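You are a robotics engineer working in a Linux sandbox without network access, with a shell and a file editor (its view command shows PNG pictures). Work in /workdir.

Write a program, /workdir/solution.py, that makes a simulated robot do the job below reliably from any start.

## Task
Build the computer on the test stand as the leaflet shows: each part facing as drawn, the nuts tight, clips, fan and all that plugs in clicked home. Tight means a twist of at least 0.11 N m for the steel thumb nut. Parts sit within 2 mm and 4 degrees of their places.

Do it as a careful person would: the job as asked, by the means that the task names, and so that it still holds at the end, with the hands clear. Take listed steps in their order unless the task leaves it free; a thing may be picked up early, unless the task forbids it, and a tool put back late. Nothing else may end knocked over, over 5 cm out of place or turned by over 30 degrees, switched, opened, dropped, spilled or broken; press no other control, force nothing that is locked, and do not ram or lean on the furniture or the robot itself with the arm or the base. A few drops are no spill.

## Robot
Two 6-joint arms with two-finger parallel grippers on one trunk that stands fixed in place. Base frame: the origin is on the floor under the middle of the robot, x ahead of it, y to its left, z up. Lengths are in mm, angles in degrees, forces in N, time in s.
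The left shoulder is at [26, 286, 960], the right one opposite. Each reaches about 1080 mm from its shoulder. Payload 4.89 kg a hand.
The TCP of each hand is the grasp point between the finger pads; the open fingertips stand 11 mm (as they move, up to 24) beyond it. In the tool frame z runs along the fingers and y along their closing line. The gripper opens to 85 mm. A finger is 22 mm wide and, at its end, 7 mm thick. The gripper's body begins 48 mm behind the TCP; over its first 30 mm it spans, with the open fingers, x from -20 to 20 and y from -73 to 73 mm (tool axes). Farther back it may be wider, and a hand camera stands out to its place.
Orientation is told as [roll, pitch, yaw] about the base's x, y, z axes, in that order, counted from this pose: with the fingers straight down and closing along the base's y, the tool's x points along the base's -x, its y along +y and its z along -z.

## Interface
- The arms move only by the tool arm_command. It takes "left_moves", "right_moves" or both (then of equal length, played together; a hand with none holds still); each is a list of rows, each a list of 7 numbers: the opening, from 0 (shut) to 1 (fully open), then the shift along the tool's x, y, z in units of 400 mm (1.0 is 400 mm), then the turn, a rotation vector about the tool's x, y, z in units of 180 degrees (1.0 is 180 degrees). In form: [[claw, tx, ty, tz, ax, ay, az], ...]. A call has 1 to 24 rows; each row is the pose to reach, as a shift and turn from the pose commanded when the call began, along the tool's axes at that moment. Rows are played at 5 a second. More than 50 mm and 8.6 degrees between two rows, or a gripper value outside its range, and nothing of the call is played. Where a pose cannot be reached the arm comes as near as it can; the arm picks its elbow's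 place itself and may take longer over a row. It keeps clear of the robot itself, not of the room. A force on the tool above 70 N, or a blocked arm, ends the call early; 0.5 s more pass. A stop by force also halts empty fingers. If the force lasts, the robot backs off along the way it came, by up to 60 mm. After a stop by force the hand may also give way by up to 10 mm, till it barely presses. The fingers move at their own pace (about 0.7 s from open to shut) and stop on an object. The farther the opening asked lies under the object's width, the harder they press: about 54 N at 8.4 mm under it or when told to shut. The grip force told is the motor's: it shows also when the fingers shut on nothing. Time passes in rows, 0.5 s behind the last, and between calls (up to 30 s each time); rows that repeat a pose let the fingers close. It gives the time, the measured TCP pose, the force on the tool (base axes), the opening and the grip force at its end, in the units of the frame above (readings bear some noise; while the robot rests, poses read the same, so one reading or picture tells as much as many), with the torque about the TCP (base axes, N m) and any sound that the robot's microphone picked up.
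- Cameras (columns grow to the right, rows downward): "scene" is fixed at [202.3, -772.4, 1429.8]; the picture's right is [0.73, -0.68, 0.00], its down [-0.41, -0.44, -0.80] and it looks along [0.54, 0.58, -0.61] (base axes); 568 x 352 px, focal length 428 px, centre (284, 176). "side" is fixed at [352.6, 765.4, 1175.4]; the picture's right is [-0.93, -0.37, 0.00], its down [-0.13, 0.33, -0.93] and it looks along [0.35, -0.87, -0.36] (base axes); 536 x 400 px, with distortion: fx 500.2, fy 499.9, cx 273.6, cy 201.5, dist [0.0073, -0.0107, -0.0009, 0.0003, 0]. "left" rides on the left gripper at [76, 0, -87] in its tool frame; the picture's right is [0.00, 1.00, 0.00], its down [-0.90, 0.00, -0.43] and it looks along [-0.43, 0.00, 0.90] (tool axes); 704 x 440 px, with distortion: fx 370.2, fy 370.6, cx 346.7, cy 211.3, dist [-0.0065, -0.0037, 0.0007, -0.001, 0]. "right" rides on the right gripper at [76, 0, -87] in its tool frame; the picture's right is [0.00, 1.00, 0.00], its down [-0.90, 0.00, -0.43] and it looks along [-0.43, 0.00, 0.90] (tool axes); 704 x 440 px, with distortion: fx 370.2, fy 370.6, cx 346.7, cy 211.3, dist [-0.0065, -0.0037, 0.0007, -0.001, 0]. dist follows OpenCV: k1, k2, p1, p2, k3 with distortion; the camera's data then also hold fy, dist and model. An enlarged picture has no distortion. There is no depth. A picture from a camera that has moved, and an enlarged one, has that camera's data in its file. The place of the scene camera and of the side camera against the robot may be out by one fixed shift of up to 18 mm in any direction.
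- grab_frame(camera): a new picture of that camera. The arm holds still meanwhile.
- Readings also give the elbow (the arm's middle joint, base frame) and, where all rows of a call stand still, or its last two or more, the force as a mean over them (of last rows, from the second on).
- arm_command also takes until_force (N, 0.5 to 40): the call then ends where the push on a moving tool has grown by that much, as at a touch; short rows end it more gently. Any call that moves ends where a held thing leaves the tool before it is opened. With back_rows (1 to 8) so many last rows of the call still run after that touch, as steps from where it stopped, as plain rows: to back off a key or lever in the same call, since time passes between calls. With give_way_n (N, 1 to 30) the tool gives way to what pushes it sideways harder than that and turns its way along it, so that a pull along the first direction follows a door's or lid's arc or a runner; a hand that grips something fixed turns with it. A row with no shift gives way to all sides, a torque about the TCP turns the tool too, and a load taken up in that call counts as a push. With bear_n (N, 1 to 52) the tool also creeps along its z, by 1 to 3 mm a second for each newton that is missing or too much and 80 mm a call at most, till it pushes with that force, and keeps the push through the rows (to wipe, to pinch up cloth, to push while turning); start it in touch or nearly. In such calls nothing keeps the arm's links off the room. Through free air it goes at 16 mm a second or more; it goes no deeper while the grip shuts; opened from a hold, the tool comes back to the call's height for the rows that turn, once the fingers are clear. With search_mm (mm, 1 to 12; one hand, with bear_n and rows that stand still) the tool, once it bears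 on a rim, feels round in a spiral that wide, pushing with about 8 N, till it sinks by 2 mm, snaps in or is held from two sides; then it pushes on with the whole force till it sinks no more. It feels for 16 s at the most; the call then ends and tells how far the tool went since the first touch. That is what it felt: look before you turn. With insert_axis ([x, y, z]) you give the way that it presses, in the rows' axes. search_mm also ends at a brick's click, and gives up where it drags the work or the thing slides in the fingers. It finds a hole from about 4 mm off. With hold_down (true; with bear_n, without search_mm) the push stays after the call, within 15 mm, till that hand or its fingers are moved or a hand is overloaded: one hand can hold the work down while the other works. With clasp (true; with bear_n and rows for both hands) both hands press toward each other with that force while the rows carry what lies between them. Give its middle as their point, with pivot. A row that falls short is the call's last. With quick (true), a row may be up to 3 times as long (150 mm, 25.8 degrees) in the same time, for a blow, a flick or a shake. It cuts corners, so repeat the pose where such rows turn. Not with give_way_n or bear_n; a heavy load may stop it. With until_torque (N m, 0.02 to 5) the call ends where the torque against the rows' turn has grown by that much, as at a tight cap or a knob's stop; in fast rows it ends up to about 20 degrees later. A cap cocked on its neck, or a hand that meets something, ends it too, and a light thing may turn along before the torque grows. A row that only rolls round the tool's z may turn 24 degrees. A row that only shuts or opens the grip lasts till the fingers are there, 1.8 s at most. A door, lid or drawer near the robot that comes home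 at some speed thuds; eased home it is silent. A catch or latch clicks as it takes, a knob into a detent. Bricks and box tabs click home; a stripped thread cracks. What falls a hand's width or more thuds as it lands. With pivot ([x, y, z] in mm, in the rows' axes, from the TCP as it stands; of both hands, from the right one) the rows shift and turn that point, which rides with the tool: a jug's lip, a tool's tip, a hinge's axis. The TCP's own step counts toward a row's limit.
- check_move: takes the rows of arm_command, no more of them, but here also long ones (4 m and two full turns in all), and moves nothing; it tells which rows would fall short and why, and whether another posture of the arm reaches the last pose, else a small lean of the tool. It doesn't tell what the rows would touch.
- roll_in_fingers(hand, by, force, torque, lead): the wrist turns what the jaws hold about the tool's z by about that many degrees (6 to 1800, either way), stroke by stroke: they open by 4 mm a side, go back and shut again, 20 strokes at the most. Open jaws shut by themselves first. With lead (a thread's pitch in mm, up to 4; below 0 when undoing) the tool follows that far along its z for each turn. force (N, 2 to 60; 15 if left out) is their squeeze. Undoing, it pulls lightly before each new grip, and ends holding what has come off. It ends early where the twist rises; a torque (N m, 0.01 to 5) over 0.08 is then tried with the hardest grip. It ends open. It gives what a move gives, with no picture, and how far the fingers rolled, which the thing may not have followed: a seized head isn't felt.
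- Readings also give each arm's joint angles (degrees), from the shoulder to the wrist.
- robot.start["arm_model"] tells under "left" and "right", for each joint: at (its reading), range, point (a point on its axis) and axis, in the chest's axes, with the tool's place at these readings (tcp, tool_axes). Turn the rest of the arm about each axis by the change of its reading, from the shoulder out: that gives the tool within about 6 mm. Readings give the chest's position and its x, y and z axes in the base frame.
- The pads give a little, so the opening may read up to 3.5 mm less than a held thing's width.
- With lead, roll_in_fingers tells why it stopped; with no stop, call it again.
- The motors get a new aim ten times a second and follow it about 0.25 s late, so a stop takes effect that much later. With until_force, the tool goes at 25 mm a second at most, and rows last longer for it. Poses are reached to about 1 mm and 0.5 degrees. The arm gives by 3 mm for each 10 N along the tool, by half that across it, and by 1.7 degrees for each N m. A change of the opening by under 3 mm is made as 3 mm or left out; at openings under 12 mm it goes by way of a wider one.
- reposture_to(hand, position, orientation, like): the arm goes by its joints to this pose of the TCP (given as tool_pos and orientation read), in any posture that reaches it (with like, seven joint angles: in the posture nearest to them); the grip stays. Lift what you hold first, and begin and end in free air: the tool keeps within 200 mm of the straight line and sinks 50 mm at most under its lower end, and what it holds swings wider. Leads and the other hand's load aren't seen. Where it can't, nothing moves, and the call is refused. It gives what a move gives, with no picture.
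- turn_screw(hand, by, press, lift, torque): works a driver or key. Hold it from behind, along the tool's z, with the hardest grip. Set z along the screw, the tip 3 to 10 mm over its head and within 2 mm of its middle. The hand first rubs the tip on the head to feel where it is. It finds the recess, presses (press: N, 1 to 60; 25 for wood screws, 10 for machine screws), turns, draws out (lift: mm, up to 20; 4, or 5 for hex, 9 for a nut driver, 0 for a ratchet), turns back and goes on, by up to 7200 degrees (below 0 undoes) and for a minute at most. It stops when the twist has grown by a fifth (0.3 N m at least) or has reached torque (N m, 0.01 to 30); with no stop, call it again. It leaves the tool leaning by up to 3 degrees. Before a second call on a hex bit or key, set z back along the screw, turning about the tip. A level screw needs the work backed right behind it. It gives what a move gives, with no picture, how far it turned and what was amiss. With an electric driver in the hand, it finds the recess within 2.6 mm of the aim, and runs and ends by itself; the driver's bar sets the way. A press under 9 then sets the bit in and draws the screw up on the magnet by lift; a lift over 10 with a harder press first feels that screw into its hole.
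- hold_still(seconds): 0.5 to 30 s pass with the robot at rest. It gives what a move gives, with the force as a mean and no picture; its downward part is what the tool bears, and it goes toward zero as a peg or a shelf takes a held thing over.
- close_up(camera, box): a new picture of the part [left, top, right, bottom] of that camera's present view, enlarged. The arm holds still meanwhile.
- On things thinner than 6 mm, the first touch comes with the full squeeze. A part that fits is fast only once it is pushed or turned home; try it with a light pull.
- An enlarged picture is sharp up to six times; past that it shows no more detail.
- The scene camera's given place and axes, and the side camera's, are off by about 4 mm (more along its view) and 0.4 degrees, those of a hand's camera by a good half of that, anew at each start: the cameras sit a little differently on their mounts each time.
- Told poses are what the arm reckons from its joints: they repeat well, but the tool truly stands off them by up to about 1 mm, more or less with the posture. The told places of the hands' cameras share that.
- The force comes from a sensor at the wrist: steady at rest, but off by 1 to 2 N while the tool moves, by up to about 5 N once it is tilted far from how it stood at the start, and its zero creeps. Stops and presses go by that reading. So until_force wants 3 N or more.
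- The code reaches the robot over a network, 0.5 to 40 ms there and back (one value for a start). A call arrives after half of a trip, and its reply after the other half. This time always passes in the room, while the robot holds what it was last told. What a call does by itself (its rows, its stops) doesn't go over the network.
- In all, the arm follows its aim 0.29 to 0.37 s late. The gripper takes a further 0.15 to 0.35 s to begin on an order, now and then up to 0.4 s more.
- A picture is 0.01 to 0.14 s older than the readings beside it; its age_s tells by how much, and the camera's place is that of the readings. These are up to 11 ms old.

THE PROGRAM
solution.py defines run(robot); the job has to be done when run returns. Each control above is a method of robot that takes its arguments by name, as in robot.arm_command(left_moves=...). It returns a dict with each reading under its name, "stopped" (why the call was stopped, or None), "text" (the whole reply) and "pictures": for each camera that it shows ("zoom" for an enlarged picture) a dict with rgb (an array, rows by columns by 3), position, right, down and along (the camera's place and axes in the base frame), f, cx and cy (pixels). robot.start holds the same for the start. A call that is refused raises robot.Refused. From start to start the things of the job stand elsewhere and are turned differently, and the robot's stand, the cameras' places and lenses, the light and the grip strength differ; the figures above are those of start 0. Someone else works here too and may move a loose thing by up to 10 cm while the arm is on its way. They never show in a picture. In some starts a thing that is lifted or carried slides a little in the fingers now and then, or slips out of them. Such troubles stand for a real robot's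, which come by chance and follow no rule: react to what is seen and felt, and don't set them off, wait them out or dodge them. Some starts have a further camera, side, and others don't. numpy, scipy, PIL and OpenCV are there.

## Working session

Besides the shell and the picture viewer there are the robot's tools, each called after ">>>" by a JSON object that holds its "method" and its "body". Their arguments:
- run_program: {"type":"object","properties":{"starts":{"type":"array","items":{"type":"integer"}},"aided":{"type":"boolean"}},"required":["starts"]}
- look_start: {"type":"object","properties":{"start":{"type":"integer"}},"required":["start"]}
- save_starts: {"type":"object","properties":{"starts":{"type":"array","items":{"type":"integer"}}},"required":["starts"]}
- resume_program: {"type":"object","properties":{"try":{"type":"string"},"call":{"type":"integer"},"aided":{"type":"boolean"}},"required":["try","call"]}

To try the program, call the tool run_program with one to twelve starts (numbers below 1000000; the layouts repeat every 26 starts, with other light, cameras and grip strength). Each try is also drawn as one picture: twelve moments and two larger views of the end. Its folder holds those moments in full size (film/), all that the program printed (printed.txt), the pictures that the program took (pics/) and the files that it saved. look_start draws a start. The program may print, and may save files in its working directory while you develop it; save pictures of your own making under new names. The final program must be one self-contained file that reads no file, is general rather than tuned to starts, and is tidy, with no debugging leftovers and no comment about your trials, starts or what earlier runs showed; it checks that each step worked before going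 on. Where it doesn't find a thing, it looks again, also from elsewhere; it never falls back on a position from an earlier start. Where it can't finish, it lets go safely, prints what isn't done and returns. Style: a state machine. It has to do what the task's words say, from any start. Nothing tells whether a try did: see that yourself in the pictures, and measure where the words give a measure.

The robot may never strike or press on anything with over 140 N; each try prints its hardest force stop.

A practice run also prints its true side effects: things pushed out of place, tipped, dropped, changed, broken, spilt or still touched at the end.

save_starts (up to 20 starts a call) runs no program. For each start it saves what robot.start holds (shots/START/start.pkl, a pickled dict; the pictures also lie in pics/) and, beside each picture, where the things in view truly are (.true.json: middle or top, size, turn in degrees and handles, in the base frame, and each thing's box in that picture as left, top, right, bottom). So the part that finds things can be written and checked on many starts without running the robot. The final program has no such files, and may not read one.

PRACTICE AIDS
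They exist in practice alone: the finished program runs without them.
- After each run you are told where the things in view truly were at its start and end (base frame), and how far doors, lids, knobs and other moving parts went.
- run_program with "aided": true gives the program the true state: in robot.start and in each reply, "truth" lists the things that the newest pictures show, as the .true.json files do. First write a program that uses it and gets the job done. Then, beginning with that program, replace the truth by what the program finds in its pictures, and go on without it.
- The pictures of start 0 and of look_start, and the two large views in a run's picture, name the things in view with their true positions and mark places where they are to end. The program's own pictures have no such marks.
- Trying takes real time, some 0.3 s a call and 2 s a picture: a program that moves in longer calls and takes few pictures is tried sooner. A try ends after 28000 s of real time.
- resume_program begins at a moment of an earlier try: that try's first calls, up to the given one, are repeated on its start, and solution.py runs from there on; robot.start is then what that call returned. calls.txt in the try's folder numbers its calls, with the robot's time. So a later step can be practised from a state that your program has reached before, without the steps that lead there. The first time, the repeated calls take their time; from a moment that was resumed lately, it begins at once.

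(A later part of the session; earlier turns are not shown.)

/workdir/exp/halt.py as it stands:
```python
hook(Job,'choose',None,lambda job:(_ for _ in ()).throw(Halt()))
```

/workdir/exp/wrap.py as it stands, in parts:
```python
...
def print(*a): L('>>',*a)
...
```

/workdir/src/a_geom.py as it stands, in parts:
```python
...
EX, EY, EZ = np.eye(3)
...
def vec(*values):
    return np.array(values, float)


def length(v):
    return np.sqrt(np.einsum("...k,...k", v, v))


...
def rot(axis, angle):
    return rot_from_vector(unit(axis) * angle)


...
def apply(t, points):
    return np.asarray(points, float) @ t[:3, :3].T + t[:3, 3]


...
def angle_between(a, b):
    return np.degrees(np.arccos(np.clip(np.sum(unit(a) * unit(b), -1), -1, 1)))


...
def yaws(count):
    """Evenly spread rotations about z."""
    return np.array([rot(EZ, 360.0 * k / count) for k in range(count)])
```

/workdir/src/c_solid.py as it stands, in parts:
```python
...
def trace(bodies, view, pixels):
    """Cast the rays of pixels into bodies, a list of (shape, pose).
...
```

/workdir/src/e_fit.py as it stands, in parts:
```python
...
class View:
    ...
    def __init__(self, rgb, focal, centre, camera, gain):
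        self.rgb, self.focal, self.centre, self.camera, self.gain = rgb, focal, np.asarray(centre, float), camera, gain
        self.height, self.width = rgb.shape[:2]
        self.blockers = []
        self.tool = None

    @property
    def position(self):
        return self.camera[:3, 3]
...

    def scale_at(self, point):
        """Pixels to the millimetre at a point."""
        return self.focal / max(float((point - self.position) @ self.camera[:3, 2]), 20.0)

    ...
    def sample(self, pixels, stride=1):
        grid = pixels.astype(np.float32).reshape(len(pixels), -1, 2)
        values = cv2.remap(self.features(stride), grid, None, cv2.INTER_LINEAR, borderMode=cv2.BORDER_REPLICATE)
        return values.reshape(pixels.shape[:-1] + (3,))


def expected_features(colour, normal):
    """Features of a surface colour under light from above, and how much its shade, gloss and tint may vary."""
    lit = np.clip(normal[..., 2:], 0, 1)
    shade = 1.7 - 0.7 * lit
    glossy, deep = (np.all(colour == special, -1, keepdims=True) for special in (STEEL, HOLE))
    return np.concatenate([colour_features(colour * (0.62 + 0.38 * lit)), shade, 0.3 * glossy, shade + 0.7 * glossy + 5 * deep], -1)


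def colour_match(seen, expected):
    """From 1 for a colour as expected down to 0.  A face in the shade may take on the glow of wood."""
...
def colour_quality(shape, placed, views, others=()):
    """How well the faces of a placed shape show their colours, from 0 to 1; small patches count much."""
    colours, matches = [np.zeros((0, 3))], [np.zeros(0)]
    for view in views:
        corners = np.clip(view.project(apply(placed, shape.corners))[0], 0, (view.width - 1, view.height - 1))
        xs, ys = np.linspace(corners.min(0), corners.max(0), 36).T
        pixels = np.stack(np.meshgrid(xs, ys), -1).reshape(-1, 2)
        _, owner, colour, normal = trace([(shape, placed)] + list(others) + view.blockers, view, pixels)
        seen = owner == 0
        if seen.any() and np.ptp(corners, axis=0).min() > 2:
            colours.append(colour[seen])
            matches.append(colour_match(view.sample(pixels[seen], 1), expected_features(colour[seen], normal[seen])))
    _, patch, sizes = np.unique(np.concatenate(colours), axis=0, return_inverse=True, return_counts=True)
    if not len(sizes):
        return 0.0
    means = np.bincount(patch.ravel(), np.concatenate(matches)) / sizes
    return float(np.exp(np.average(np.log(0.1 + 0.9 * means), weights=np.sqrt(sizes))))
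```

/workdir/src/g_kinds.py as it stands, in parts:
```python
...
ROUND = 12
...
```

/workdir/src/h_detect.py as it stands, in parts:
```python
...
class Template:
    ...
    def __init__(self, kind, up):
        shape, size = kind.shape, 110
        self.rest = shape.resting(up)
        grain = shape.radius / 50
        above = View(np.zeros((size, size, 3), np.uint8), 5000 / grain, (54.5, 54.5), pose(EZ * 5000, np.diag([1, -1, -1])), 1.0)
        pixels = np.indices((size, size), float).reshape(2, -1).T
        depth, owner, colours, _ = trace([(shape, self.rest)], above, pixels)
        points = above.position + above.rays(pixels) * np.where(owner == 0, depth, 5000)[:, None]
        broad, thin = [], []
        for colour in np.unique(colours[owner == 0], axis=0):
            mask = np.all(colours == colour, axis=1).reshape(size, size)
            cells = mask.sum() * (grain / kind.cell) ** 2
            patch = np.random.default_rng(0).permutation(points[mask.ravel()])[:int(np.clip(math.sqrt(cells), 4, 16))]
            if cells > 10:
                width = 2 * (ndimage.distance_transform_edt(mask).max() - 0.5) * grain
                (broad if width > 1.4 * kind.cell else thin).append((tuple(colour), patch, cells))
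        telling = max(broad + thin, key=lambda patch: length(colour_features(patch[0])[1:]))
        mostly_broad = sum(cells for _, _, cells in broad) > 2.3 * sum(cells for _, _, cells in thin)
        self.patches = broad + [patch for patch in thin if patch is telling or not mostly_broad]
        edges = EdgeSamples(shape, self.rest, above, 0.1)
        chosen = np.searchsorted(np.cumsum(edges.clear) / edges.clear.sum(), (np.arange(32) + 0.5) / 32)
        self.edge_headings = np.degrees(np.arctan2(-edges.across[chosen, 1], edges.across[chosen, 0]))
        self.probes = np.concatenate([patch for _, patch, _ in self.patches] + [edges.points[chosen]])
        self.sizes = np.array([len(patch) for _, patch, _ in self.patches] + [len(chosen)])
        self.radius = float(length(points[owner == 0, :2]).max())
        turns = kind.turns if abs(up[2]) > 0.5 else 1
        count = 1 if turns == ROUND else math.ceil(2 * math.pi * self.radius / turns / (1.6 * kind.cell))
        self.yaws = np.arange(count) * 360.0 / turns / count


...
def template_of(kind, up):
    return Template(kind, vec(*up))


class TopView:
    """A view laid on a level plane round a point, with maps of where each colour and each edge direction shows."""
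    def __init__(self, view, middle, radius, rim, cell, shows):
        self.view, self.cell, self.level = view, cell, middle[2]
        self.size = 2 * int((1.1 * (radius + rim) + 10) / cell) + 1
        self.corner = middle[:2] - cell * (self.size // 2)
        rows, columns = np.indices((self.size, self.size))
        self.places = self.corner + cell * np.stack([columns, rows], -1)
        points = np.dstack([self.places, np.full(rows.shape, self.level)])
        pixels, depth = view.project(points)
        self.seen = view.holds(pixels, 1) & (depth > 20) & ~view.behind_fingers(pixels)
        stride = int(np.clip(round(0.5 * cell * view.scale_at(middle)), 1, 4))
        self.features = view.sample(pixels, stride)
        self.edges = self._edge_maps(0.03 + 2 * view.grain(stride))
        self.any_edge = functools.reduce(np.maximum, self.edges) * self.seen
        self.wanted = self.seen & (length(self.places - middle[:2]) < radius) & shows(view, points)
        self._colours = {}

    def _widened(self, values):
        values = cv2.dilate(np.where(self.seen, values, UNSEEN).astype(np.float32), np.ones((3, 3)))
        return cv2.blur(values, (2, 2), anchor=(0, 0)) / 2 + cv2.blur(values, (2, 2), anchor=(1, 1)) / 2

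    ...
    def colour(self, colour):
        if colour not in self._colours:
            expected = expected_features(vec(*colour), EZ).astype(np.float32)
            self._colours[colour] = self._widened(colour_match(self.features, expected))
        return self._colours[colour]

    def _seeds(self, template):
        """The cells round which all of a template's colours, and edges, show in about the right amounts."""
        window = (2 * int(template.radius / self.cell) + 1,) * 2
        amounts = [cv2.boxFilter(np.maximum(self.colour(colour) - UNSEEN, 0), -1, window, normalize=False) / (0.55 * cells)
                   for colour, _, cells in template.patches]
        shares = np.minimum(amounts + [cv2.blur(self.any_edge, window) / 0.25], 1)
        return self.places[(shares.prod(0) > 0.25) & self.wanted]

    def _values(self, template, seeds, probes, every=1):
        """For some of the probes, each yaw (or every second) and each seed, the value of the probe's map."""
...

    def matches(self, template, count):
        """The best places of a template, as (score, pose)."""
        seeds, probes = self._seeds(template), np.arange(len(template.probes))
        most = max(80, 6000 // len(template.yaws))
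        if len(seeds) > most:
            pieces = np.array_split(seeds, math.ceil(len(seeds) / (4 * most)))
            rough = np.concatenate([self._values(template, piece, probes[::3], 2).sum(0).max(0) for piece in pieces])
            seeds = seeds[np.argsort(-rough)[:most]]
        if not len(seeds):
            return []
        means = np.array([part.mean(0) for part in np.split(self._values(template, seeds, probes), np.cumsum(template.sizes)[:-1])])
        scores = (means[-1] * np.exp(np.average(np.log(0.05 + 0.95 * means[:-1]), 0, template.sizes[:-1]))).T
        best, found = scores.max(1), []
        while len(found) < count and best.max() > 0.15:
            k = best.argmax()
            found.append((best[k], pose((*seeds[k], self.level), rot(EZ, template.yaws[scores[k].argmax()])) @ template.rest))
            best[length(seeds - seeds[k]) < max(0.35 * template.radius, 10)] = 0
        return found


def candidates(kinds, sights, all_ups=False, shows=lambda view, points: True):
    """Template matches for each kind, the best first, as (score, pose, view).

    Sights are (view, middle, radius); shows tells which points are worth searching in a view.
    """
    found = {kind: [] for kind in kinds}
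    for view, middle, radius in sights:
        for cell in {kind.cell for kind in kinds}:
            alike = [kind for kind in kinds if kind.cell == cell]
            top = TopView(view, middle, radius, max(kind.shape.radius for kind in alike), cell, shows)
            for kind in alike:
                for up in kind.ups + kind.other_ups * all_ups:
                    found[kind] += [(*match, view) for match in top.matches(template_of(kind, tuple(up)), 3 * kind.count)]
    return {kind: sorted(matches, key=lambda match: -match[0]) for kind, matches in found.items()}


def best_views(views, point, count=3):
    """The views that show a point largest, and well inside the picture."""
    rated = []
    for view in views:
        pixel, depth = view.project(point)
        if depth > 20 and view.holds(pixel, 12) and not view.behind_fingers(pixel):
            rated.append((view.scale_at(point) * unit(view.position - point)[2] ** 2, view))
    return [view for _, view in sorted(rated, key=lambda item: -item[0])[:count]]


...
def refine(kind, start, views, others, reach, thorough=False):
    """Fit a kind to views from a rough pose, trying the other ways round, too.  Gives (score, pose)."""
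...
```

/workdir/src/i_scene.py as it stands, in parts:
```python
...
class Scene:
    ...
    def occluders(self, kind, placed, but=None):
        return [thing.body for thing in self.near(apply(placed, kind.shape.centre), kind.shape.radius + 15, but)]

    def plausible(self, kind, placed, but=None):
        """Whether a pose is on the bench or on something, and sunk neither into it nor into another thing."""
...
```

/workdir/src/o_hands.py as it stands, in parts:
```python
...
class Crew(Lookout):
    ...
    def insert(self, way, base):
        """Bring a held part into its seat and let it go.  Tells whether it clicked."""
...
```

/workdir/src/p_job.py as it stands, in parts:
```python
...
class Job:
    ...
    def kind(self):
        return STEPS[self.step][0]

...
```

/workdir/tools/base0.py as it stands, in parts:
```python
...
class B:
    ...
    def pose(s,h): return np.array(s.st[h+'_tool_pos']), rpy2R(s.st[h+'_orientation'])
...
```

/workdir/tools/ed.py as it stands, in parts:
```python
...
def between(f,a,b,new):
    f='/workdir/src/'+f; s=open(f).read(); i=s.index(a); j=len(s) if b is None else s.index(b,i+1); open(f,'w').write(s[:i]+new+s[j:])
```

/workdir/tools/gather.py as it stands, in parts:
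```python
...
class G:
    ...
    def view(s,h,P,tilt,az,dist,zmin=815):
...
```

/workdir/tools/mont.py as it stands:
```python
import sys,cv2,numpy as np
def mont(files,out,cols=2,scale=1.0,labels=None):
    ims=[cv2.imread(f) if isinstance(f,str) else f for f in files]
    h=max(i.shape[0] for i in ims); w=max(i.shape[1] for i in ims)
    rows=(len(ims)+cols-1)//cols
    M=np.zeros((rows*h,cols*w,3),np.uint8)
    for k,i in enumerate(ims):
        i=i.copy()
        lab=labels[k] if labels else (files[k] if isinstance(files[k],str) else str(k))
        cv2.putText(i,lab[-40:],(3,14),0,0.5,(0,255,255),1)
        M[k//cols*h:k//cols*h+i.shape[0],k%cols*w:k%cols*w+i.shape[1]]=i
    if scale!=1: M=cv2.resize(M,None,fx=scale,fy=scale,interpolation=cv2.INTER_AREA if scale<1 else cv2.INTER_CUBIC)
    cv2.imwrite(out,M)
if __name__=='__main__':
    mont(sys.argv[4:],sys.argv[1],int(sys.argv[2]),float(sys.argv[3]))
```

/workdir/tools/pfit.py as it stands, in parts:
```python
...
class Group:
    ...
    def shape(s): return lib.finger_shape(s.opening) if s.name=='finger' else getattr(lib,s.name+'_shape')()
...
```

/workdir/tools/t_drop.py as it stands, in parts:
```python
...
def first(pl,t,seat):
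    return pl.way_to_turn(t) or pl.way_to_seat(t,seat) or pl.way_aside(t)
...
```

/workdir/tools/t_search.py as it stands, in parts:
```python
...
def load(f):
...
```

```bash
cd /workdir && export OMP_NUM_THREADS=1 && python - <<'E'
import sys; sys.path.insert(0,'tools'); from ed import *
sub('h_detect.py','turns = kind.turns if abs(up[2]) > 0.5 else 1','turns = kind.turns if abs(up[2]) > 0.99 else 1')
between('h_detect.py','    def matches(self, template, count):','def candidates(','''    def scores(self, template, seeds):
        """How well a template matches at each seed and yaw."""
        values = self._values(template, seeds, np.arange(len(template.probes)))
        means = np.array([part.mean(0) for part in np.split(values, np.cumsum(template.sizes)[:-1])])
        return (means[-1] * np.exp(np.average(np.log(0.05 + 0.95 * means[:-1]), 0, template.sizes[:-1]))).T

    def matches(self, template, count, witnesses=()):
        """The best places of a template, as (score, pose); witnesses are other views of the plane that have to agree."""
        seeds, some = self._seeds(template), np.arange(0, len(template.probes), 3)
        most, tops = max(80, 6000 // len(template.yaws)), (self, *witnesses)
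        if len(seeds) > most:
            pieces = np.array_split(seeds, math.ceil(len(seeds) / (4 * most)))
            rough = np.concatenate([sum(top._values(template, piece, some, 2).sum(0) for top in tops).max(0) for piece in pieces])
            seeds = seeds[np.argsort(-rough)[:most]]
        if not len(seeds):
            return []
        scores = np.prod([top.scores(template, seeds) for top in tops], 0) ** (1 / len(tops))
        best, found = scores.max(1), []
        while len(found) < count and best.max() > 0.15:
            k = best.argmax()
            found.append((best[k], pose((*seeds[k], self.level), rot(EZ, template.yaws[scores[k].argmax()])) @ template.rest))
            best[length(seeds - seeds[k]) < max(0.35 * template.radius, 10)] = 0
        return found


''')
sub('h_detect.py','def best_views(','''def leaning_candidates(kind, views, middle, radius, rises, shows=lambda view, points: True):
    """The same for a thing that may lean in any way, with its lowest point at one of the rises over a middle.

    All views have to show it.
    """
    ups = []
    for axis, angle in itertools.product((EY, EX, EZ), range(0, 360, 18)):
        up = rot(axis, angle) @ np.roll(axis, 1)
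        if all(angle_between(yaws(72 if kind.turns == ROUND else kind.turns) @ up, other).min() > 8 for other in ups):
            ups.append(up)
    found = []
    for rise in rises:
        first, *others = (TopView(view, middle + rise * EZ, radius, kind.shape.radius, kind.cell, shows) for view in views)
        found += [(*match, first.view) for up in ups for match in first.matches(template_of(kind, tuple(up)), 2, others)]
    return sorted(found, key=lambda match: -match[0])


def best_views(''')
E
cat > /tmp/t1.py <<'E'
import sys; sys.argv=['x']+sys.argv[1:]; exec(open('/workdir/tools/t_search.py').read())
for a in sys.argv[1:]:
    f=glob.glob(W+'v/drops/042_start'+a+'.pkl')[0]; c,sc,kind,sights=load(f); views=[s[0] for s in sights]; t0=time.process_time()
    M=leaning_candidates(kind,views,sights[0][1]-6*EZ,sights[0][2],range(0,72,4*kind.cell+2),sc.shows); t1=time.process_time()-t0
    ref=apply(c['final'][1],kind.shape.centre) if c['final'] and c['final'][0]>.45 else c['truth'][0] if c['truth'] else sc.stand.pose[:3,3]
    out=[]
    for s,T,v in M[:8]:
        r,P=refine(kind,T,views,sc.occluders(kind,T),2.5*kind.cell+2); out.append(f"{s:.2f}>{r:.2f}/{length(apply(P,kind.shape.centre)-ref):.0f}{'' if sc.plausible(kind,P) else 'x'}")
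    rank=next((k for k,(s,T,v) in enumerate(M) if length(apply(T,kind.shape.centre)-ref)<7),None)
    print(a,kind.name,len(M),f'{t1:.0f}s rank',rank,*out,flush=True)
E
(python /tmp/t1.py 12_0352 12_0818 12_1199 16_0534 19_0380 19_0575 19_0800 1_0272 > /tmp/a.txt & python /tmp/t1.py 24_0702 24_0857 3_0562 7_0291 7_0654 7_0886 1_0771 12_0791 3_0760 > /tmp/b.txt; wait); cat /tmp/a.txt /tmp/b.txt
```

```text
12_0352 memory module 776 16s rank 100 0.79>0.99/12 0.77>1.04/12 0.76>1.09/12 0.75>0.73/16 0.74>0.43/16 0.73>0.14/33x 0.73>0.43/12 0.70>0.40/22
12_0818 beeper 263 5s rank None 0.68>0.39/210 0.68>0.42/189x 0.67>0.43/220x 0.66>0.51/210 0.66>0.34/53 0.66>0.35/187 0.66>0.40/194x 0.66>0.35/210x
12_1199 coin cell 310 5s rank 1 0.61>0.58/112x 0.59>0.38/1 0.57>0.58/112x 0.53>0.56/110x 0.52>0.31/3 0.52>0.22/92x 0.52>0.39/1 0.52>0.24/77x
16_0534 cooler 447 8s rank 0 0.58>0.32/3 0.58>0.42/17x 0.57>0.34/9 0.55>0.14/14x 0.55>0.50/3 0.55>0.51/5 0.53>0.40/6 0.53>0.38/7
19_0380 memory module 776 15s rank 76 0.87>0.75/17x 0.84>0.43/13 0.82>0.92/13 0.81>0.93/13 0.79>0.17/37x 0.79>0.70/16x 0.78>0.27/16 0.77>0.11/30
19_0575 memory module 585 8s rank 5 0.94>1.00/22x 0.85>0.47/22 0.84>0.83/2 0.80>0.48/11 0.79>0.38/24x 0.79>0.84/2 0.79>0.83/2 0.78>0.84/2
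19_0800 graphics card 623 11s rank 0 0.69>0.48/1 0.60>0.48/1 0.54>0.22/4 0.53>0.26/4 0.52>0.16/9 0.52>0.48/1 0.51>0.12/20 0.50>0.19/9
1_0272 thumb nut 264 8s rank 0 0.80>0.41/0 0.76>0.40/1 0.76>0.41/0 0.71>0.40/0 0.70>0.44/0 0.70>0.36/0 0.68>0.24/5 0.64>0.15/18
24_0702 fan 240 4s rank 41 0.75>0.25/65 0.75>0.29/60x 0.74>0.25/63 0.74>0.34/49x 0.74>0.28/65 0.73>0.29/72 0.73>0.25/64 0.73>0.21/65
24_0857 fan 240 5s rank 61 0.76>0.25/64 0.74>0.25/64 0.74>0.27/63 0.74>0.25/70 0.74>0.20/65 0.73>0.29/68 0.73>0.31/68 0.73>0.37/54x
3_0562 network card 834 6s rank 4 0.68>0.28/168x 0.68>0.23/151x 0.67>0.19/162x 0.65>0.21/150 0.65>0.18/3x 0.62>0.19/140 0.61>0.15/59 0.60>0.25/2
7_0291 memory module 412 8s rank 0 0.91>0.48/3 0.82>0.67/6 0.80>0.55/1 0.75>0.54/1 0.66>0.66/6 0.64>0.34/8 0.63>0.48/3 0.62>0.48/3
7_0654 power module 858 6s rank 2 0.79>0.19/164 0.73>0.29/16 0.68>0.50/1 0.68>0.31/9 0.68>0.30/4 0.67>0.12/157 0.67>0.31/4 0.67>0.15/150
7_0886 diagnostic card 864 7s rank 0 0.85>0.60/6x 0.83>0.60/6x 0.80>0.60/6x 0.78>0.61/6x 0.77>0.60/6x 0.76>0.60/6x 0.75>0.60/6x 0.72>0.60/6x
1_0771 fan 240 4s rank 13 0.58>0.09/161 0.57>0.14/192x 0.57>0.11/168 0.56>0.11/230x 0.55>0.12/260 0.55>0.19/237 0.55>0.15/159 0.55>0.07/183x
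12_0791 beeper 263 4s rank 86 0.67>0.18/282 0.63>0.45/288 0.63>0.42/287 0.63>0.43/286 0.62>0.19/294 0.62>0.38/291 0.62>0.53/296 0.61>0.34/294
3_0760 beeper 185 4s rank 0 0.71>0.87/1 0.68>0.86/1 0.68>0.86/1 0.63>0.30/7 0.62>0.35/32 0.62>0.44/110x 0.62>0.38/110x 0.62>0.57/68x
```

```bash
cd /workdir && export OMP_NUM_THREADS=1 && python - <<'E'
import sys; sys.path.insert(0,'tools'); from ed import *
sub('e_fit.py','''        self.tool = None

''','''        self.tool = None
        self._novelty = np.ones((self.height // 3, self.width // 3), np.float32)

''')
sub('e_fit.py','''    def scale_at(self, point):''','''    def discount(self, bodies):
        """Let the pixels whose colours known bodies explain count less for other things."""
        pixels = 1.0 + 3 * np.moveaxis(np.indices(self._novelty.shape)[::-1], 0, -1)
        _, owner, colour, normal = trace(bodies, self, pixels.reshape(-1, 2))
        explained = (owner >= 0) * colour_match(self.sample(pixels).reshape(-1, 3), expected_features(colour, normal))
        self._novelty = 1 - 0.65 * cv2.dilate(np.float32(explained).reshape(self._novelty.shape), np.ones((2, 2)))

    def novelty(self, pixels):
        cells = (np.clip(pixels, 0, (self.width - 3, self.height - 3)) / 3).astype(int)
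        return self._novelty[cells[..., 1], cells[..., 0]]

    def scale_at(self, point):''')
sub('e_fit.py','''            matches.append(colour_match(view.sample(pixels[seen], 1), expected_features(colour[seen], normal[seen])))''',
'''            expected = expected_features(colour[seen], normal[seen])
            matches.append(colour_match(view.sample(pixels[seen], 1), expected) * view.novelty(pixels[seen]))''')
sub('h_detect.py','''        self.features = view.sample(pixels, stride)
''','''        self.features, self.novelty = view.sample(pixels, stride), view.novelty(pixels)
''')
sub('h_detect.py','self._widened(colour_match(self.features, expected))','self._widened(colour_match(self.features, expected) * self.novelty)')
E
sed -i 's/views=\[s\[0\] for s in sights\]; t0=time.process_time()/views=[s[0] for s in sights]; t0=time.process_time(); [v.discount([t.body for t in sc.things if t.kind.grips]) for v in views]; cv2.imwrite("\/tmp\/nov_"+a+".jpg",np.hstack([v.rgb[:,:,::-1]*cv2.resize(v._novelty,(704,440))[...,None] for v in views]))/' /tmp/t1.py
(python /tmp/t1.py 12_0352 12_0818 12_1199 16_0534 19_0380 19_0575 19_0800 1_0272 > /tmp/a.txt & python /tmp/t1.py 24_0702 24_0857 3_0562 7_0291 7_0654 7_0886 1_0771 12_0791 3_0760 > /tmp/b.txt; wait); cat /tmp/a.txt /tmp/b.txt; python tools/mont.py /tmp/m.jpg 1 0.9 /tmp/nov_24_0702.jpg /tmp/nov_12_0818.jpg
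```

```text
Traceback (most recent call last):
Traceback (most recent call last):
  File "/tmp/t1.py", line 3, in <module>
    f=glob.glob(W+'v/drops/042_start'+a+'.pkl')[0]; c,sc,kind,sights=load(f); views=[s[0] for s in sights]; t0=time.process_time(); [v.discount([t.body for t in sc.things if t.kind.grips]) for v in views]; cv2.imwrite("/tmp/nov_"+a+".jpg",np.hstack([v.rgb[:,:,::-1]*cv2.resize(v._novelty,(704,440))[...,None] for v in views]))
                                                                                                                                                                                                                                                          ~~~~~~~~~~~~~~~^~~~~~~~~~~~~~~~~~~~~~~~~~~~~~~~~~~~~~~~~~~
ValueError: operands could not be broadcast together with shapes (442,704,3) (440,704,1) 
  File "/tmp/t1.py", line 3, in <module>
    f=glob.glob(W+'v/drops/042_start'+a+'.pkl')[0]; c,sc,kind,sights=load(f); views=[s[0] for s in sights]; t0=time.process_time(); [v.discount([t.body for t in sc.things if t.kind.grips]) for v in views]; cv2.imwrite("/tmp/nov_"+a+".jpg",np.hstack([v.rgb[:,:,::-1]*cv2.resize(v._novelty,(704,440))[...,None] for v in views]))
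                                                                                                                                                                                                                                                          ~~~~~~~~~~~~~~~^~~~~~~~~~~~~~~~~~~~~~~~~~~~~~~~~~~~~~~~~~~
ValueError: operands could not be broadcast together with shapes (442,704,3) (440,704,1) 
[ WARN:0@0.006] global loadsave.cpp:275 findDecoder imread_('/tmp/nov_24_0702.jpg'): can't open/read file: check file path/integrity
[ WARN:0@0.006] global loadsave.cpp:275 findDecoder imread_('/tmp/nov_12_0818.jpg'): can't open/read file: check file path/integrity
Traceback (most recent call last):
  File "/workdir/tools/mont.py", line 15, in <module>
    mont(sys.argv[4:],sys.argv[1],int(sys.argv[2]),float(sys.argv[3]))
    ~~~~^^^^^^^^^^^^^^^^^^^^^^^^^^^^^^^^^^^^^^^^^^^^^^^^^^^^^^^^^^^^^^
  File "/workdir/tools/mont.py", line 4, in mont
    h=max(i.shape[0] for i in ims); w=max(i.shape[1] for i in ims)
  File "/workdir/tools/mont.py", line 4, in <genexpr>
    h=max(i.shape[0] for i in ims); w=max(i.shape[1] for i in ims)
          ^^^^^^^
AttributeError: 'NoneType' object has no attribute 'shape'
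```

View /tmp/m.jpg

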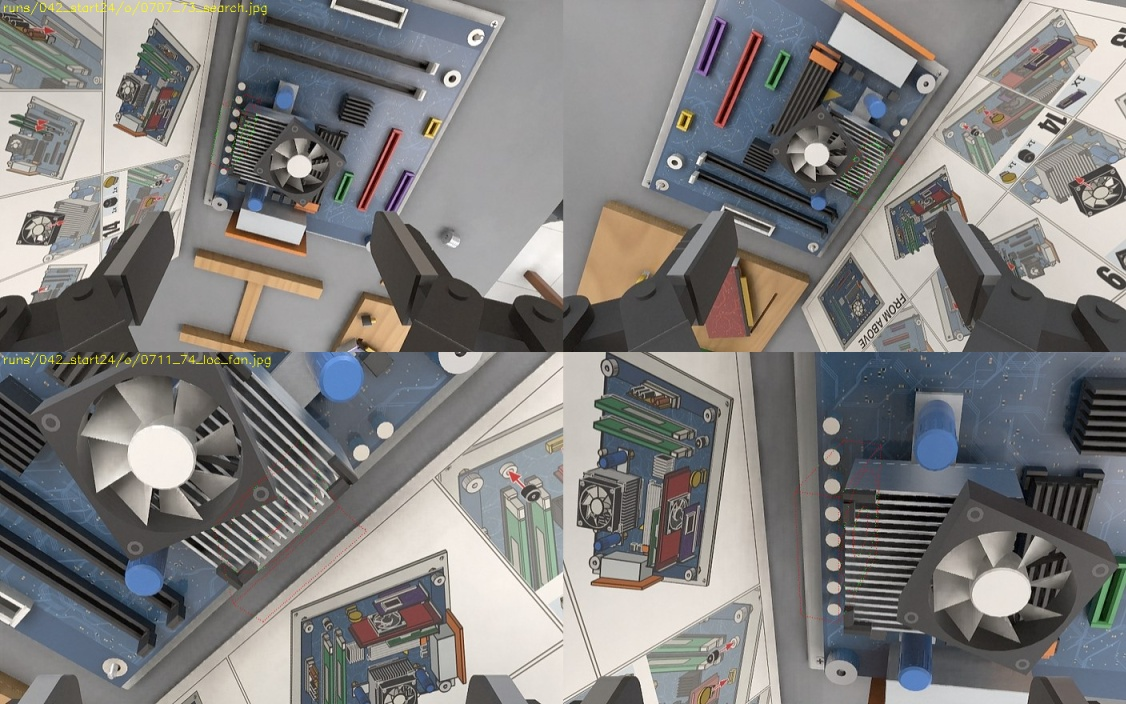

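```bash
cd /workdir && export OMP_NUM_THREADS=1 && sed -i 's/cv2.resize(v._novelty,(704,440))/cv2.resize(v._novelty,(v.width,v.height))/; s/np.hstack(\[v.rgb\[:,:,::-1\]\*cv2.resize(v._novelty,(v.width,v.height))\[...,None\] for v in views\])/np.hstack([cv2.resize(v.rgb[:,:,::-1]*cv2.resize(v._novelty,(v.width,v.height))[...,None],(704,440)) for v in views])/' /tmp/t1.py
(python /tmp/t1.py 12_0352 12_0818 12_1199 16_0534 19_0380 19_0575 19_0800 1_0272 > /tmp/a.txt & python /tmp/t1.py 24_0702 24_0857 3_0562 7_0291 7_0654 7_0886 1_0771 12_0791 3_0760 > /tmp/b.txt; wait); cat /tmp/a.txt /tmp/b.txt; python tools/mont.py /tmp/m.jpg 1 0.9 /tmp/nov_24_0702.jpg /tmp/nov_12_0818.jpg
```

```text
12_0352 memory module 465 8s rank 84 0.69>0.17/35x 0.66>0.37/22 0.63>0.13/33x 0.62>0.75/12 0.60>0.75/12 0.59>0.19/31 0.58>0.36/21 0.56>0.21/15
12_0818 beeper 120 3s rank None 0.37>0.23/211x 0.37>0.23/211x 0.35>0.26/210 0.35>0.13/215x 0.35>0.17/151x 0.35>0.16/77 0.35>0.10/121 0.33>0.24/210
12_1199 coin cell 170 3s rank 0 0.59>0.38/1 0.52>0.31/3 0.52>0.39/1 0.50>0.39/1 0.50>0.38/1 0.49>0.38/8x 0.43>0.33/5 0.43>0.37/2
16_0534 cooler 444 7s rank 1 0.57>0.40/17x 0.55>0.29/3 0.54>0.38/13 0.54>0.14/14x 0.52>0.48/5 0.52>0.36/8 0.51>0.47/3 0.51>0.41/2
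19_0380 memory module 660 10s rank 16 0.74>0.15/35 0.67>0.10/28x 0.66>0.15/37x 0.65>0.05/25 0.64>0.16/20 0.63>0.64/13 0.60>0.35/13 0.58>0.06/81
19_0575 memory module 195 4s rank 0 0.91>0.73/2 0.79>0.72/2 0.74>0.72/2 0.74>0.72/2 0.70>0.73/2 0.69>0.70/2 0.66>0.74/3 0.64>0.28/24x
19_0800 graphics card 556 9s rank 0 0.69>0.48/1 0.60>0.48/1 0.52>0.48/1 0.50>0.12/20 0.50>0.19/9 0.50>0.19/12 0.50>0.19/9 0.49>0.13/15x
1_0272 thumb nut 264 7s rank 0 0.71>0.34/0 0.64>0.34/0 0.63>0.33/1 0.61>0.34/109x 0.60>0.26/112x 0.60>0.29/94x 0.60>0.32/1 0.59>0.30/111x
24_0702 fan 240 2s rank None 0.71>0.16/70 0.70>0.22/63 0.69>0.20/59 0.69>0.19/64 0.68>0.20/68 0.68>0.22/62 0.68>0.20/63 0.67>0.23/70
24_0857 fan 240 3s rank None 0.69>0.28/68 0.68>0.14/66 0.68>0.24/65 0.68>0.24/66 0.67>0.24/80 0.67>0.24/71 0.67>0.24/73 0.67>0.19/62
3_0562 network card 813 5s rank 0 0.65>0.18/3x 0.61>0.15/59 0.60>0.25/2 0.58>0.08/42 0.57>0.08/43 0.57>0.07/34 0.56>0.13/62 0.55>0.08/73x
7_0291 memory module 230 7s rank 0 0.90>0.46/3 0.79>0.51/1 0.79>0.52/1 0.73>0.50/1 0.63>0.61/6 0.61>0.46/3 0.60>0.31/8 0.59>0.46/3
7_0654 power module 855 6s rank 2 0.72>0.27/16 0.68>0.30/9 0.68>0.49/1 0.68>0.30/4 0.66>0.30/4 0.65>0.30/9 0.64>0.49/1 0.64>0.26/11
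7_0886 diagnostic card 864 6s rank 0 0.85>0.60/6x 0.83>0.60/6x 0.80>0.60/6x 0.78>0.61/6x 0.77>0.60/6x 0.76>0.60/6x 0.75>0.60/6x 0.71>0.60/6x
1_0771 fan 240 3s rank 0 0.53>0.56/1 0.52>0.30/281x 0.51>0.07/259 0.51>0.10/186x 0.51>0.09/181 0.51>0.27/276x 0.51>0.32/281x 0.50>0.07/179
12_0791 beeper 230 3s rank 1 0.43>0.12/70x 0.42>0.69/7x 0.42>0.19/66x 0.42>0.66/5 0.42>0.60/4 0.41>0.72/11x 0.41>0.68/6 0.41>0.53/12x
3_0760 beeper 184 3s rank 0 0.71>0.87/1 0.68>0.86/1 0.68>0.86/1 0.63>0.30/7 0.61>0.57/5 0.61>0.56/4 0.61>0.82/1 0.58>0.86/1[ WARN:0@0.397] global loadsave.cpp:1063 imwrite_ Unsupported depth image for selected encoder is fallbacked to CV_8U.
[ WARN:0@0.418] global loadsave.cpp:1063 imwrite_ Unsupported depth image for selected encoder is fallbacked to CV_8U.
```

View /tmp/m.jpg

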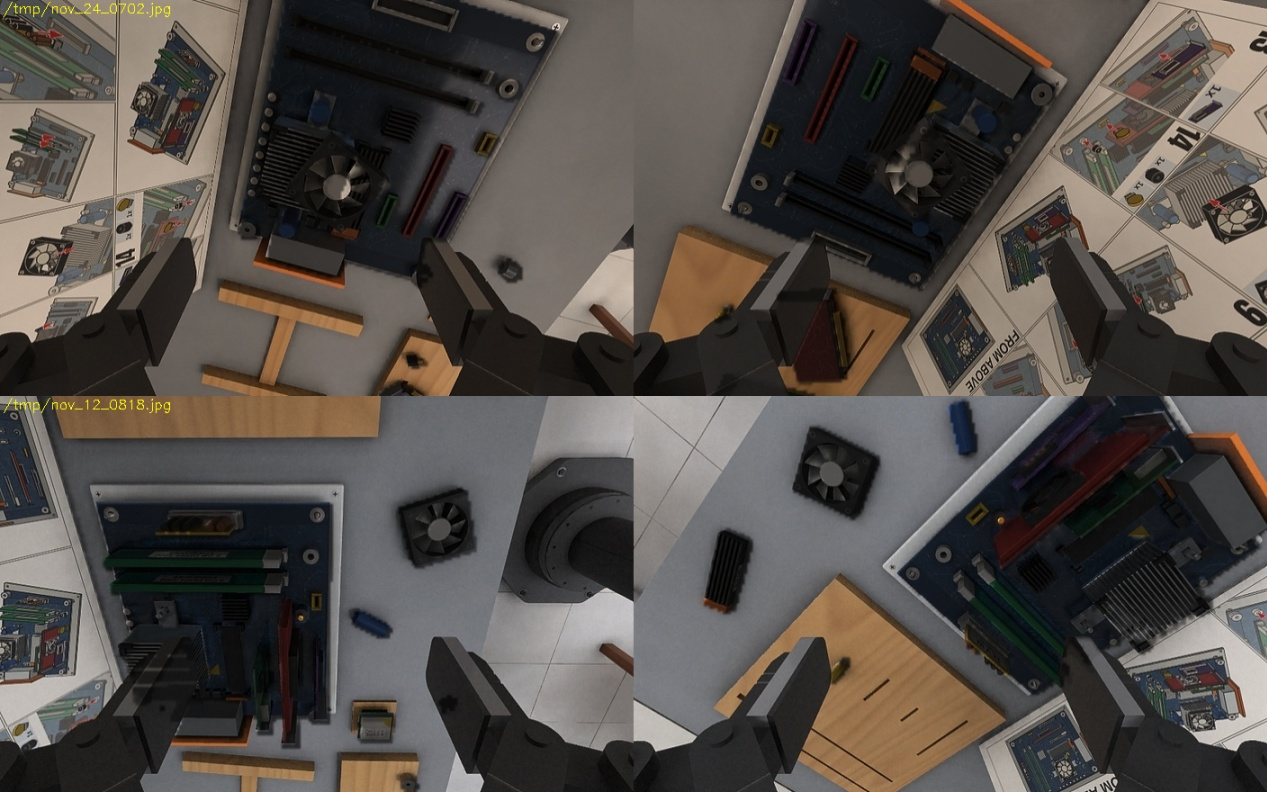

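```bash
cd /workdir && export OMP_NUM_THREADS=1 && sed -n 5,36p src/d_models.py | tr '\n' ' ' && python - <<'E'
import sys; sys.path.insert(0,'tools'); from ed import *
sub('e_fit.py','''        self._novelty = np.ones((self.height // 3, self.width // 3), np.float32)
''','''        self._known = np.zeros((self.height // 3, self.width // 3, 3), np.uint8)
''')
between('e_fit.py','    def discount(self, bodies):','    def scale_at(','''    def discount(self, bodies):
        """Note the colours that known bodies show, at every third pixel: there they tell little of other things."""
        pixels = 1.0 + 3 * np.indices(self._known.shape[:2])[::-1].reshape(2, -1).T
        self._known = np.uint8(trace(bodies, self, pixels)[2].reshape(self._known.shape))

    def novelty(self, pixels, colour):
        """How much it counts if pixels show a colour."""
        cells = (np.clip(pixels, 0, (self.width - 3, self.height - 3)) / 3).astype(int)
        known = self._known[cells[..., 1], cells[..., 0]]
        return np.where(known.any(-1) & (length(known - np.float32(colour)) < 50), 0.35, 1.0)

''')
sub('e_fit.py','view.novelty(pixels[seen]))','view.novelty(pixels[seen], colour[seen]))')
sub('h_detect.py','''        self.features, self.novelty = view.sample(pixels, stride), view.novelty(pixels)
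''','''        self.pixels, self.features = pixels, view.sample(pixels, stride)
''')
sub('h_detect.py','expected) * self.novelty)','expected) * self.view.novelty(self.pixels, colour))')
between('h_detect.py','''    found = []
    for rise in rises:''','def best_views(','''    found = [[] for _ in ups]
    for rise in rises:
        first, *others = (TopView(view, middle + rise * EZ, radius, kind.shape.radius, kind.cell, shows) for view in views)
        for up, matches in zip(ups, found):
            matches += [(*match, first.view) for match in first.matches(template_of(kind, tuple(up)), 2, others)]
    ranked = [(score * 0.88 ** rank, placed, view) for matches in found
              for rank, (score, placed, view) in enumerate(sorted(matches, key=lambda match: -match[0]))]
    return sorted(ranked, key=lambda match: -match[0])


''')
E
cat > /tmp/t1.py <<'E'
import sys; sys.argv=['x']+sys.argv[1:]; exec(open('/workdir/tools/t_search.py').read())
for a in sys.argv[1:]:
    f=glob.glob(W+'v/drops/042_start'+a+'.pkl')[0]; c,sc,kind,sights=load(f); views=[s[0] for s in sights]; t0=time.process_time()
    [v.discount([t.body for t in sc.things if t.kind.grips]) for v in views]
    M=leaning_candidates(kind,views,sights[0][1]-6*EZ,sights[0][2],range(0,72,4*kind.cell+2),sc.shows); t1=time.process_time()-t0
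    ref=apply(c['final'][1],kind.shape.centre) if c['final'] and c['final'][0]>.45 else c['truth'][0] if c['truth'] else apply(sc.stand.pose,vec(25,-65,28))
    out=[]; tried=[]
    for s,T,v in M:
        if sum(length(apply(T,kind.shape.centre)-x)<max(8,.3*kind.shape.radius) for x in tried)>=6: continue
        tried.append(apply(T,kind.shape.centre))
        r,P=refine(kind,T,views,sc.occluders(kind,T),2.5*kind.cell+2); out.append((r,f"#{len(tried)} {s:.2f}>{r:.2f}/{length(apply(P,kind.shape.centre)-ref):.0f}{'' if sc.plausible(kind,P) else 'x'}"))
        if len(tried)>=40: break
    print(a,kind.name,len(M),f'{t1:.0f}s {time.process_time()-t0:.0f}s',*[o for _,o in sorted(out,reverse=True)[:6]],flush=True)
E
(python /tmp/t1.py 12_0352 12_0818 12_1199 16_0534 19_0380 19_0575 19_0800 1_0272 > /tmp/a.txt & python /tmp/t1.py 24_0702 24_0857 3_0562 7_0291 7_0654 7_0886 1_0771 12_0791 3_0760 > /tmp/b.txt; wait); echo; cat /tmp/a.txt /tmp/b.txt
```

```text
# Colours are given for a picture that is balanced so that the bench top is mid grey. # ----------------------------------------------------------------------------  BENCH = (128, 128, 128) BLACK = (58, 58, 58) HOLE = (35, 35, 35) WHITE = (205, 203, 200) PLATE = (180, 181, 178) STEEL = (155, 155, 155) ALUMINIUM = (175, 180, 184) BRASS = (155, 130, 75) GOLD = (175, 142, 60) YELLOW = (210, 180, 56) ORANGE = (205, 118, 56) COPPER = (160, 100, 68) WOOD = (175, 140, 95) WOOD_SHADE = (95, 68, 45) BOARD_BLUE = (68, 88, 114) CLIP_BLUE = (61, 105, 175) SLOT_RED = (185, 68, 63) SLOT_GREEN = (72, 144, 86) SLOT_PURPLE = (117, 80, 160) CARD_RED = (135, 65, 62) CARD_GREEN = (55, 100, 65) CARD_PURPLE = (95, 68, 128) CARD_GOLD = (140, 115, 48) MEMORY_GREEN = (48, 122, 78) CHIP_GREEN = (52, 80, 64) PAD_GREY = (110, 110, 112) FINGER_GREY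 = (55, 55, 57)  BOARD_THICKNESS = 2.4 
12_0352 memory module 624 10s 13s #11 0.42>0.88/12 #7 0.53>0.86/12 #6 0.55>0.85/12 #3 0.63>0.85/12 #15 0.37>0.50/15 #9 0.52>0.45/12
12_0818 beeper 261 4s 6s #28 0.29>0.45/96 #36 0.26>0.37/100 #7 0.47>0.32/105 #16 0.38>0.31/98 #25 0.31>0.30/103 #13 0.41>0.30/108
12_1199 coin cell 161 4s 6s #7 0.45>0.39/1 #12 0.37>0.39/2 #3 0.50>0.39/1 #15 0.32>0.38/1 #1 0.59>0.38/1 #8 0.43>0.38/8x
16_0534 cooler 446 8s 11s #5 0.54>0.49/3 #6 0.52>0.42/2 #2 0.58>0.42/17x #3 0.56>0.34/9 #1 0.58>0.31/3 #9 0.44>0.29/4
19_0380 memory module 771 13s 17s #3 0.68>0.73/13 #9 0.57>0.63/14 #10 0.57>0.62/13 #22 0.36>0.36/1 #20 0.38>0.31/14 #1 0.77>0.31/13
19_0575 memory module 425 7s 11s #3 0.74>0.83/2 #6 0.69>0.83/3 #1 0.93>0.83/2 #13 0.45>0.82/3 #2 0.78>0.82/2 #4 0.72>0.81/2
19_0800 graphics card 608 10s 12s #2 0.60>0.48/1 #1 0.69>0.48/1 #8 0.46>0.33/16 #12 0.41>0.27/16 #4 0.53>0.26/4 #3 0.54>0.22/4
1_0272 thumb nut 264 8s 9s #12 0.56>0.48/110x #11 0.57>0.44/109x #7 0.62>0.44/0 #19 0.49>0.43/0 #13 0.56>0.43/108x #4 0.66>0.41/0
24_0702 fan 240 4s 9s #29 0.53>0.49/40x #31 0.52>0.40/1 #34 0.50>0.39/1 #16 0.62>0.37/46x #40 0.47>0.33/31 #18 0.60>0.32/66x
24_0857 fan 240 4s 8s #30 0.54>0.42/1 #21 0.58>0.36/1 #16 0.62>0.31/67 #15 0.64>0.31/67 #13 0.65>0.30/68 #6 0.71>0.30/33
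3_0562 network card 829 5s 8s #7 0.52>0.52/1 #16 0.46>0.52/1 #12 0.49>0.51/1 #14 0.47>0.37/9 #5 0.53>0.25/2 #18 0.44>0.25/47x
7_0291 memory module 401 8s 11s #3 0.72>0.67/6 #5 0.65>0.66/6 #2 0.80>0.55/1 #4 0.66>0.54/1 #9 0.48>0.51/5 #6 0.62>0.48/3
7_0654 power module 858 6s 9s #2 0.68>0.50/1 #24 0.49>0.50/1 #13 0.57>0.49/1 #20 0.51>0.49/1 #8 0.63>0.47/5 #31 0.43>0.37/10
7_0886 diagnostic card 864 7s 10s #4 0.78>0.61/6x #6 0.71>0.60/6x #5 0.77>0.60/6x #1 0.85>0.60/6x #3 0.80>0.60/6x #12 0.57>0.60/6x
1_0771 fan 240 3s 6s #27 0.39>0.57/1 #36 0.34>0.57/1 #2 0.53>0.57/1 #18 0.42>0.57/1 #32 0.36>0.57/1 #9 0.48>0.57/1
12_0791 beeper 263 4s 5s #16 0.41>0.72/11x #25 0.36>0.71/8x #14 0.42>0.69/7x #37 0.31>0.69/2 #22 0.37>0.66/5 #39 0.29>0.65/15
3_0760 beeper 185 4s 5s #1 0.71>0.87/1 #2 0.68>0.86/1 #3 0.68>0.86/1 #14 0.35>0.82/1 #7 0.54>0.82/1 #5 0.61>0.57/5
```

```bash
cd /workdir; ls; ls src tools exp; wc -l src/*; cat cfg.py; nproc; free -g; df -h /workdir | tail -1
```

```text
cfg.py
exp
old
pics
runs
shots
solution.py
src
start0
tools
v
exp:
base.py
dev.py
dimm1.py
drops.py
e1.py
e2.py
e3.py
e4.py
e5.py
e6.py
e7.py
e8.py
halt.py
pre1.py
survey.py
wrap.py
x_dimm.py

src:
a_geom.py
b_kin.py
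c_solid.py
d_models.py
e_fit.py
f_clear.py
g_kinds.py
h_detect.py
i_scene.py
j_arm.py
k_travel.py
l_calib.py
m_plan.py
n_crew.py
o_hands.py
p_job.py

tools:
base0.py
build.py
ck.py
drop.py
dropv.py
ed.py
gather.py
groups.py
lg
lib.py
mk_drops.py
mont.py
ortho.py
pfit.py
pfit_cache.pkl
pic.py
show.py
steps.py
sum.sh
sv.py
t_bite.py
t_cal.py
t_cal2.py
t_dbg.py
t_det.py
t_drop.py
t_g.py
t_kin.py
t_leaf.py
t_leaf2.py
t_map.py
t_nut.py
t_nut2.py
t_ortho.py
t_pad.py
t_plan.py
t_plan2.py
t_reloc.py
t_reloc2.py
t_search.py
t_stand.py
t_surv.py
t_tmp.py
   136 src/a_geom.py
    76 src/b_kin.py
   140 src/c_solid.py
   236 src/d_models.py
   313 src/e_fit.py
    85 src/f_clear.py
   239 src/g_kinds.py
   244 src/h_detect.py
   301 src/i_scene.py
   184 src/j_arm.py
   105 src/k_travel.py
    31 src/l_calib.py
   390 src/m_plan.py
   162 src/n_crew.py
   351 src/o_hands.py
   276 src/p_job.py
  3269 total
stop_step=99
resume='041_start42/ck/0801_carry.pkl'
exp='halt.py'
2
               total        used        free      shared  buff/cache   available
Mem:               3           0           3           0           0           3
Swap:              0           0           0
/dev/vda        252G  7.3G   74G   9% /
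```

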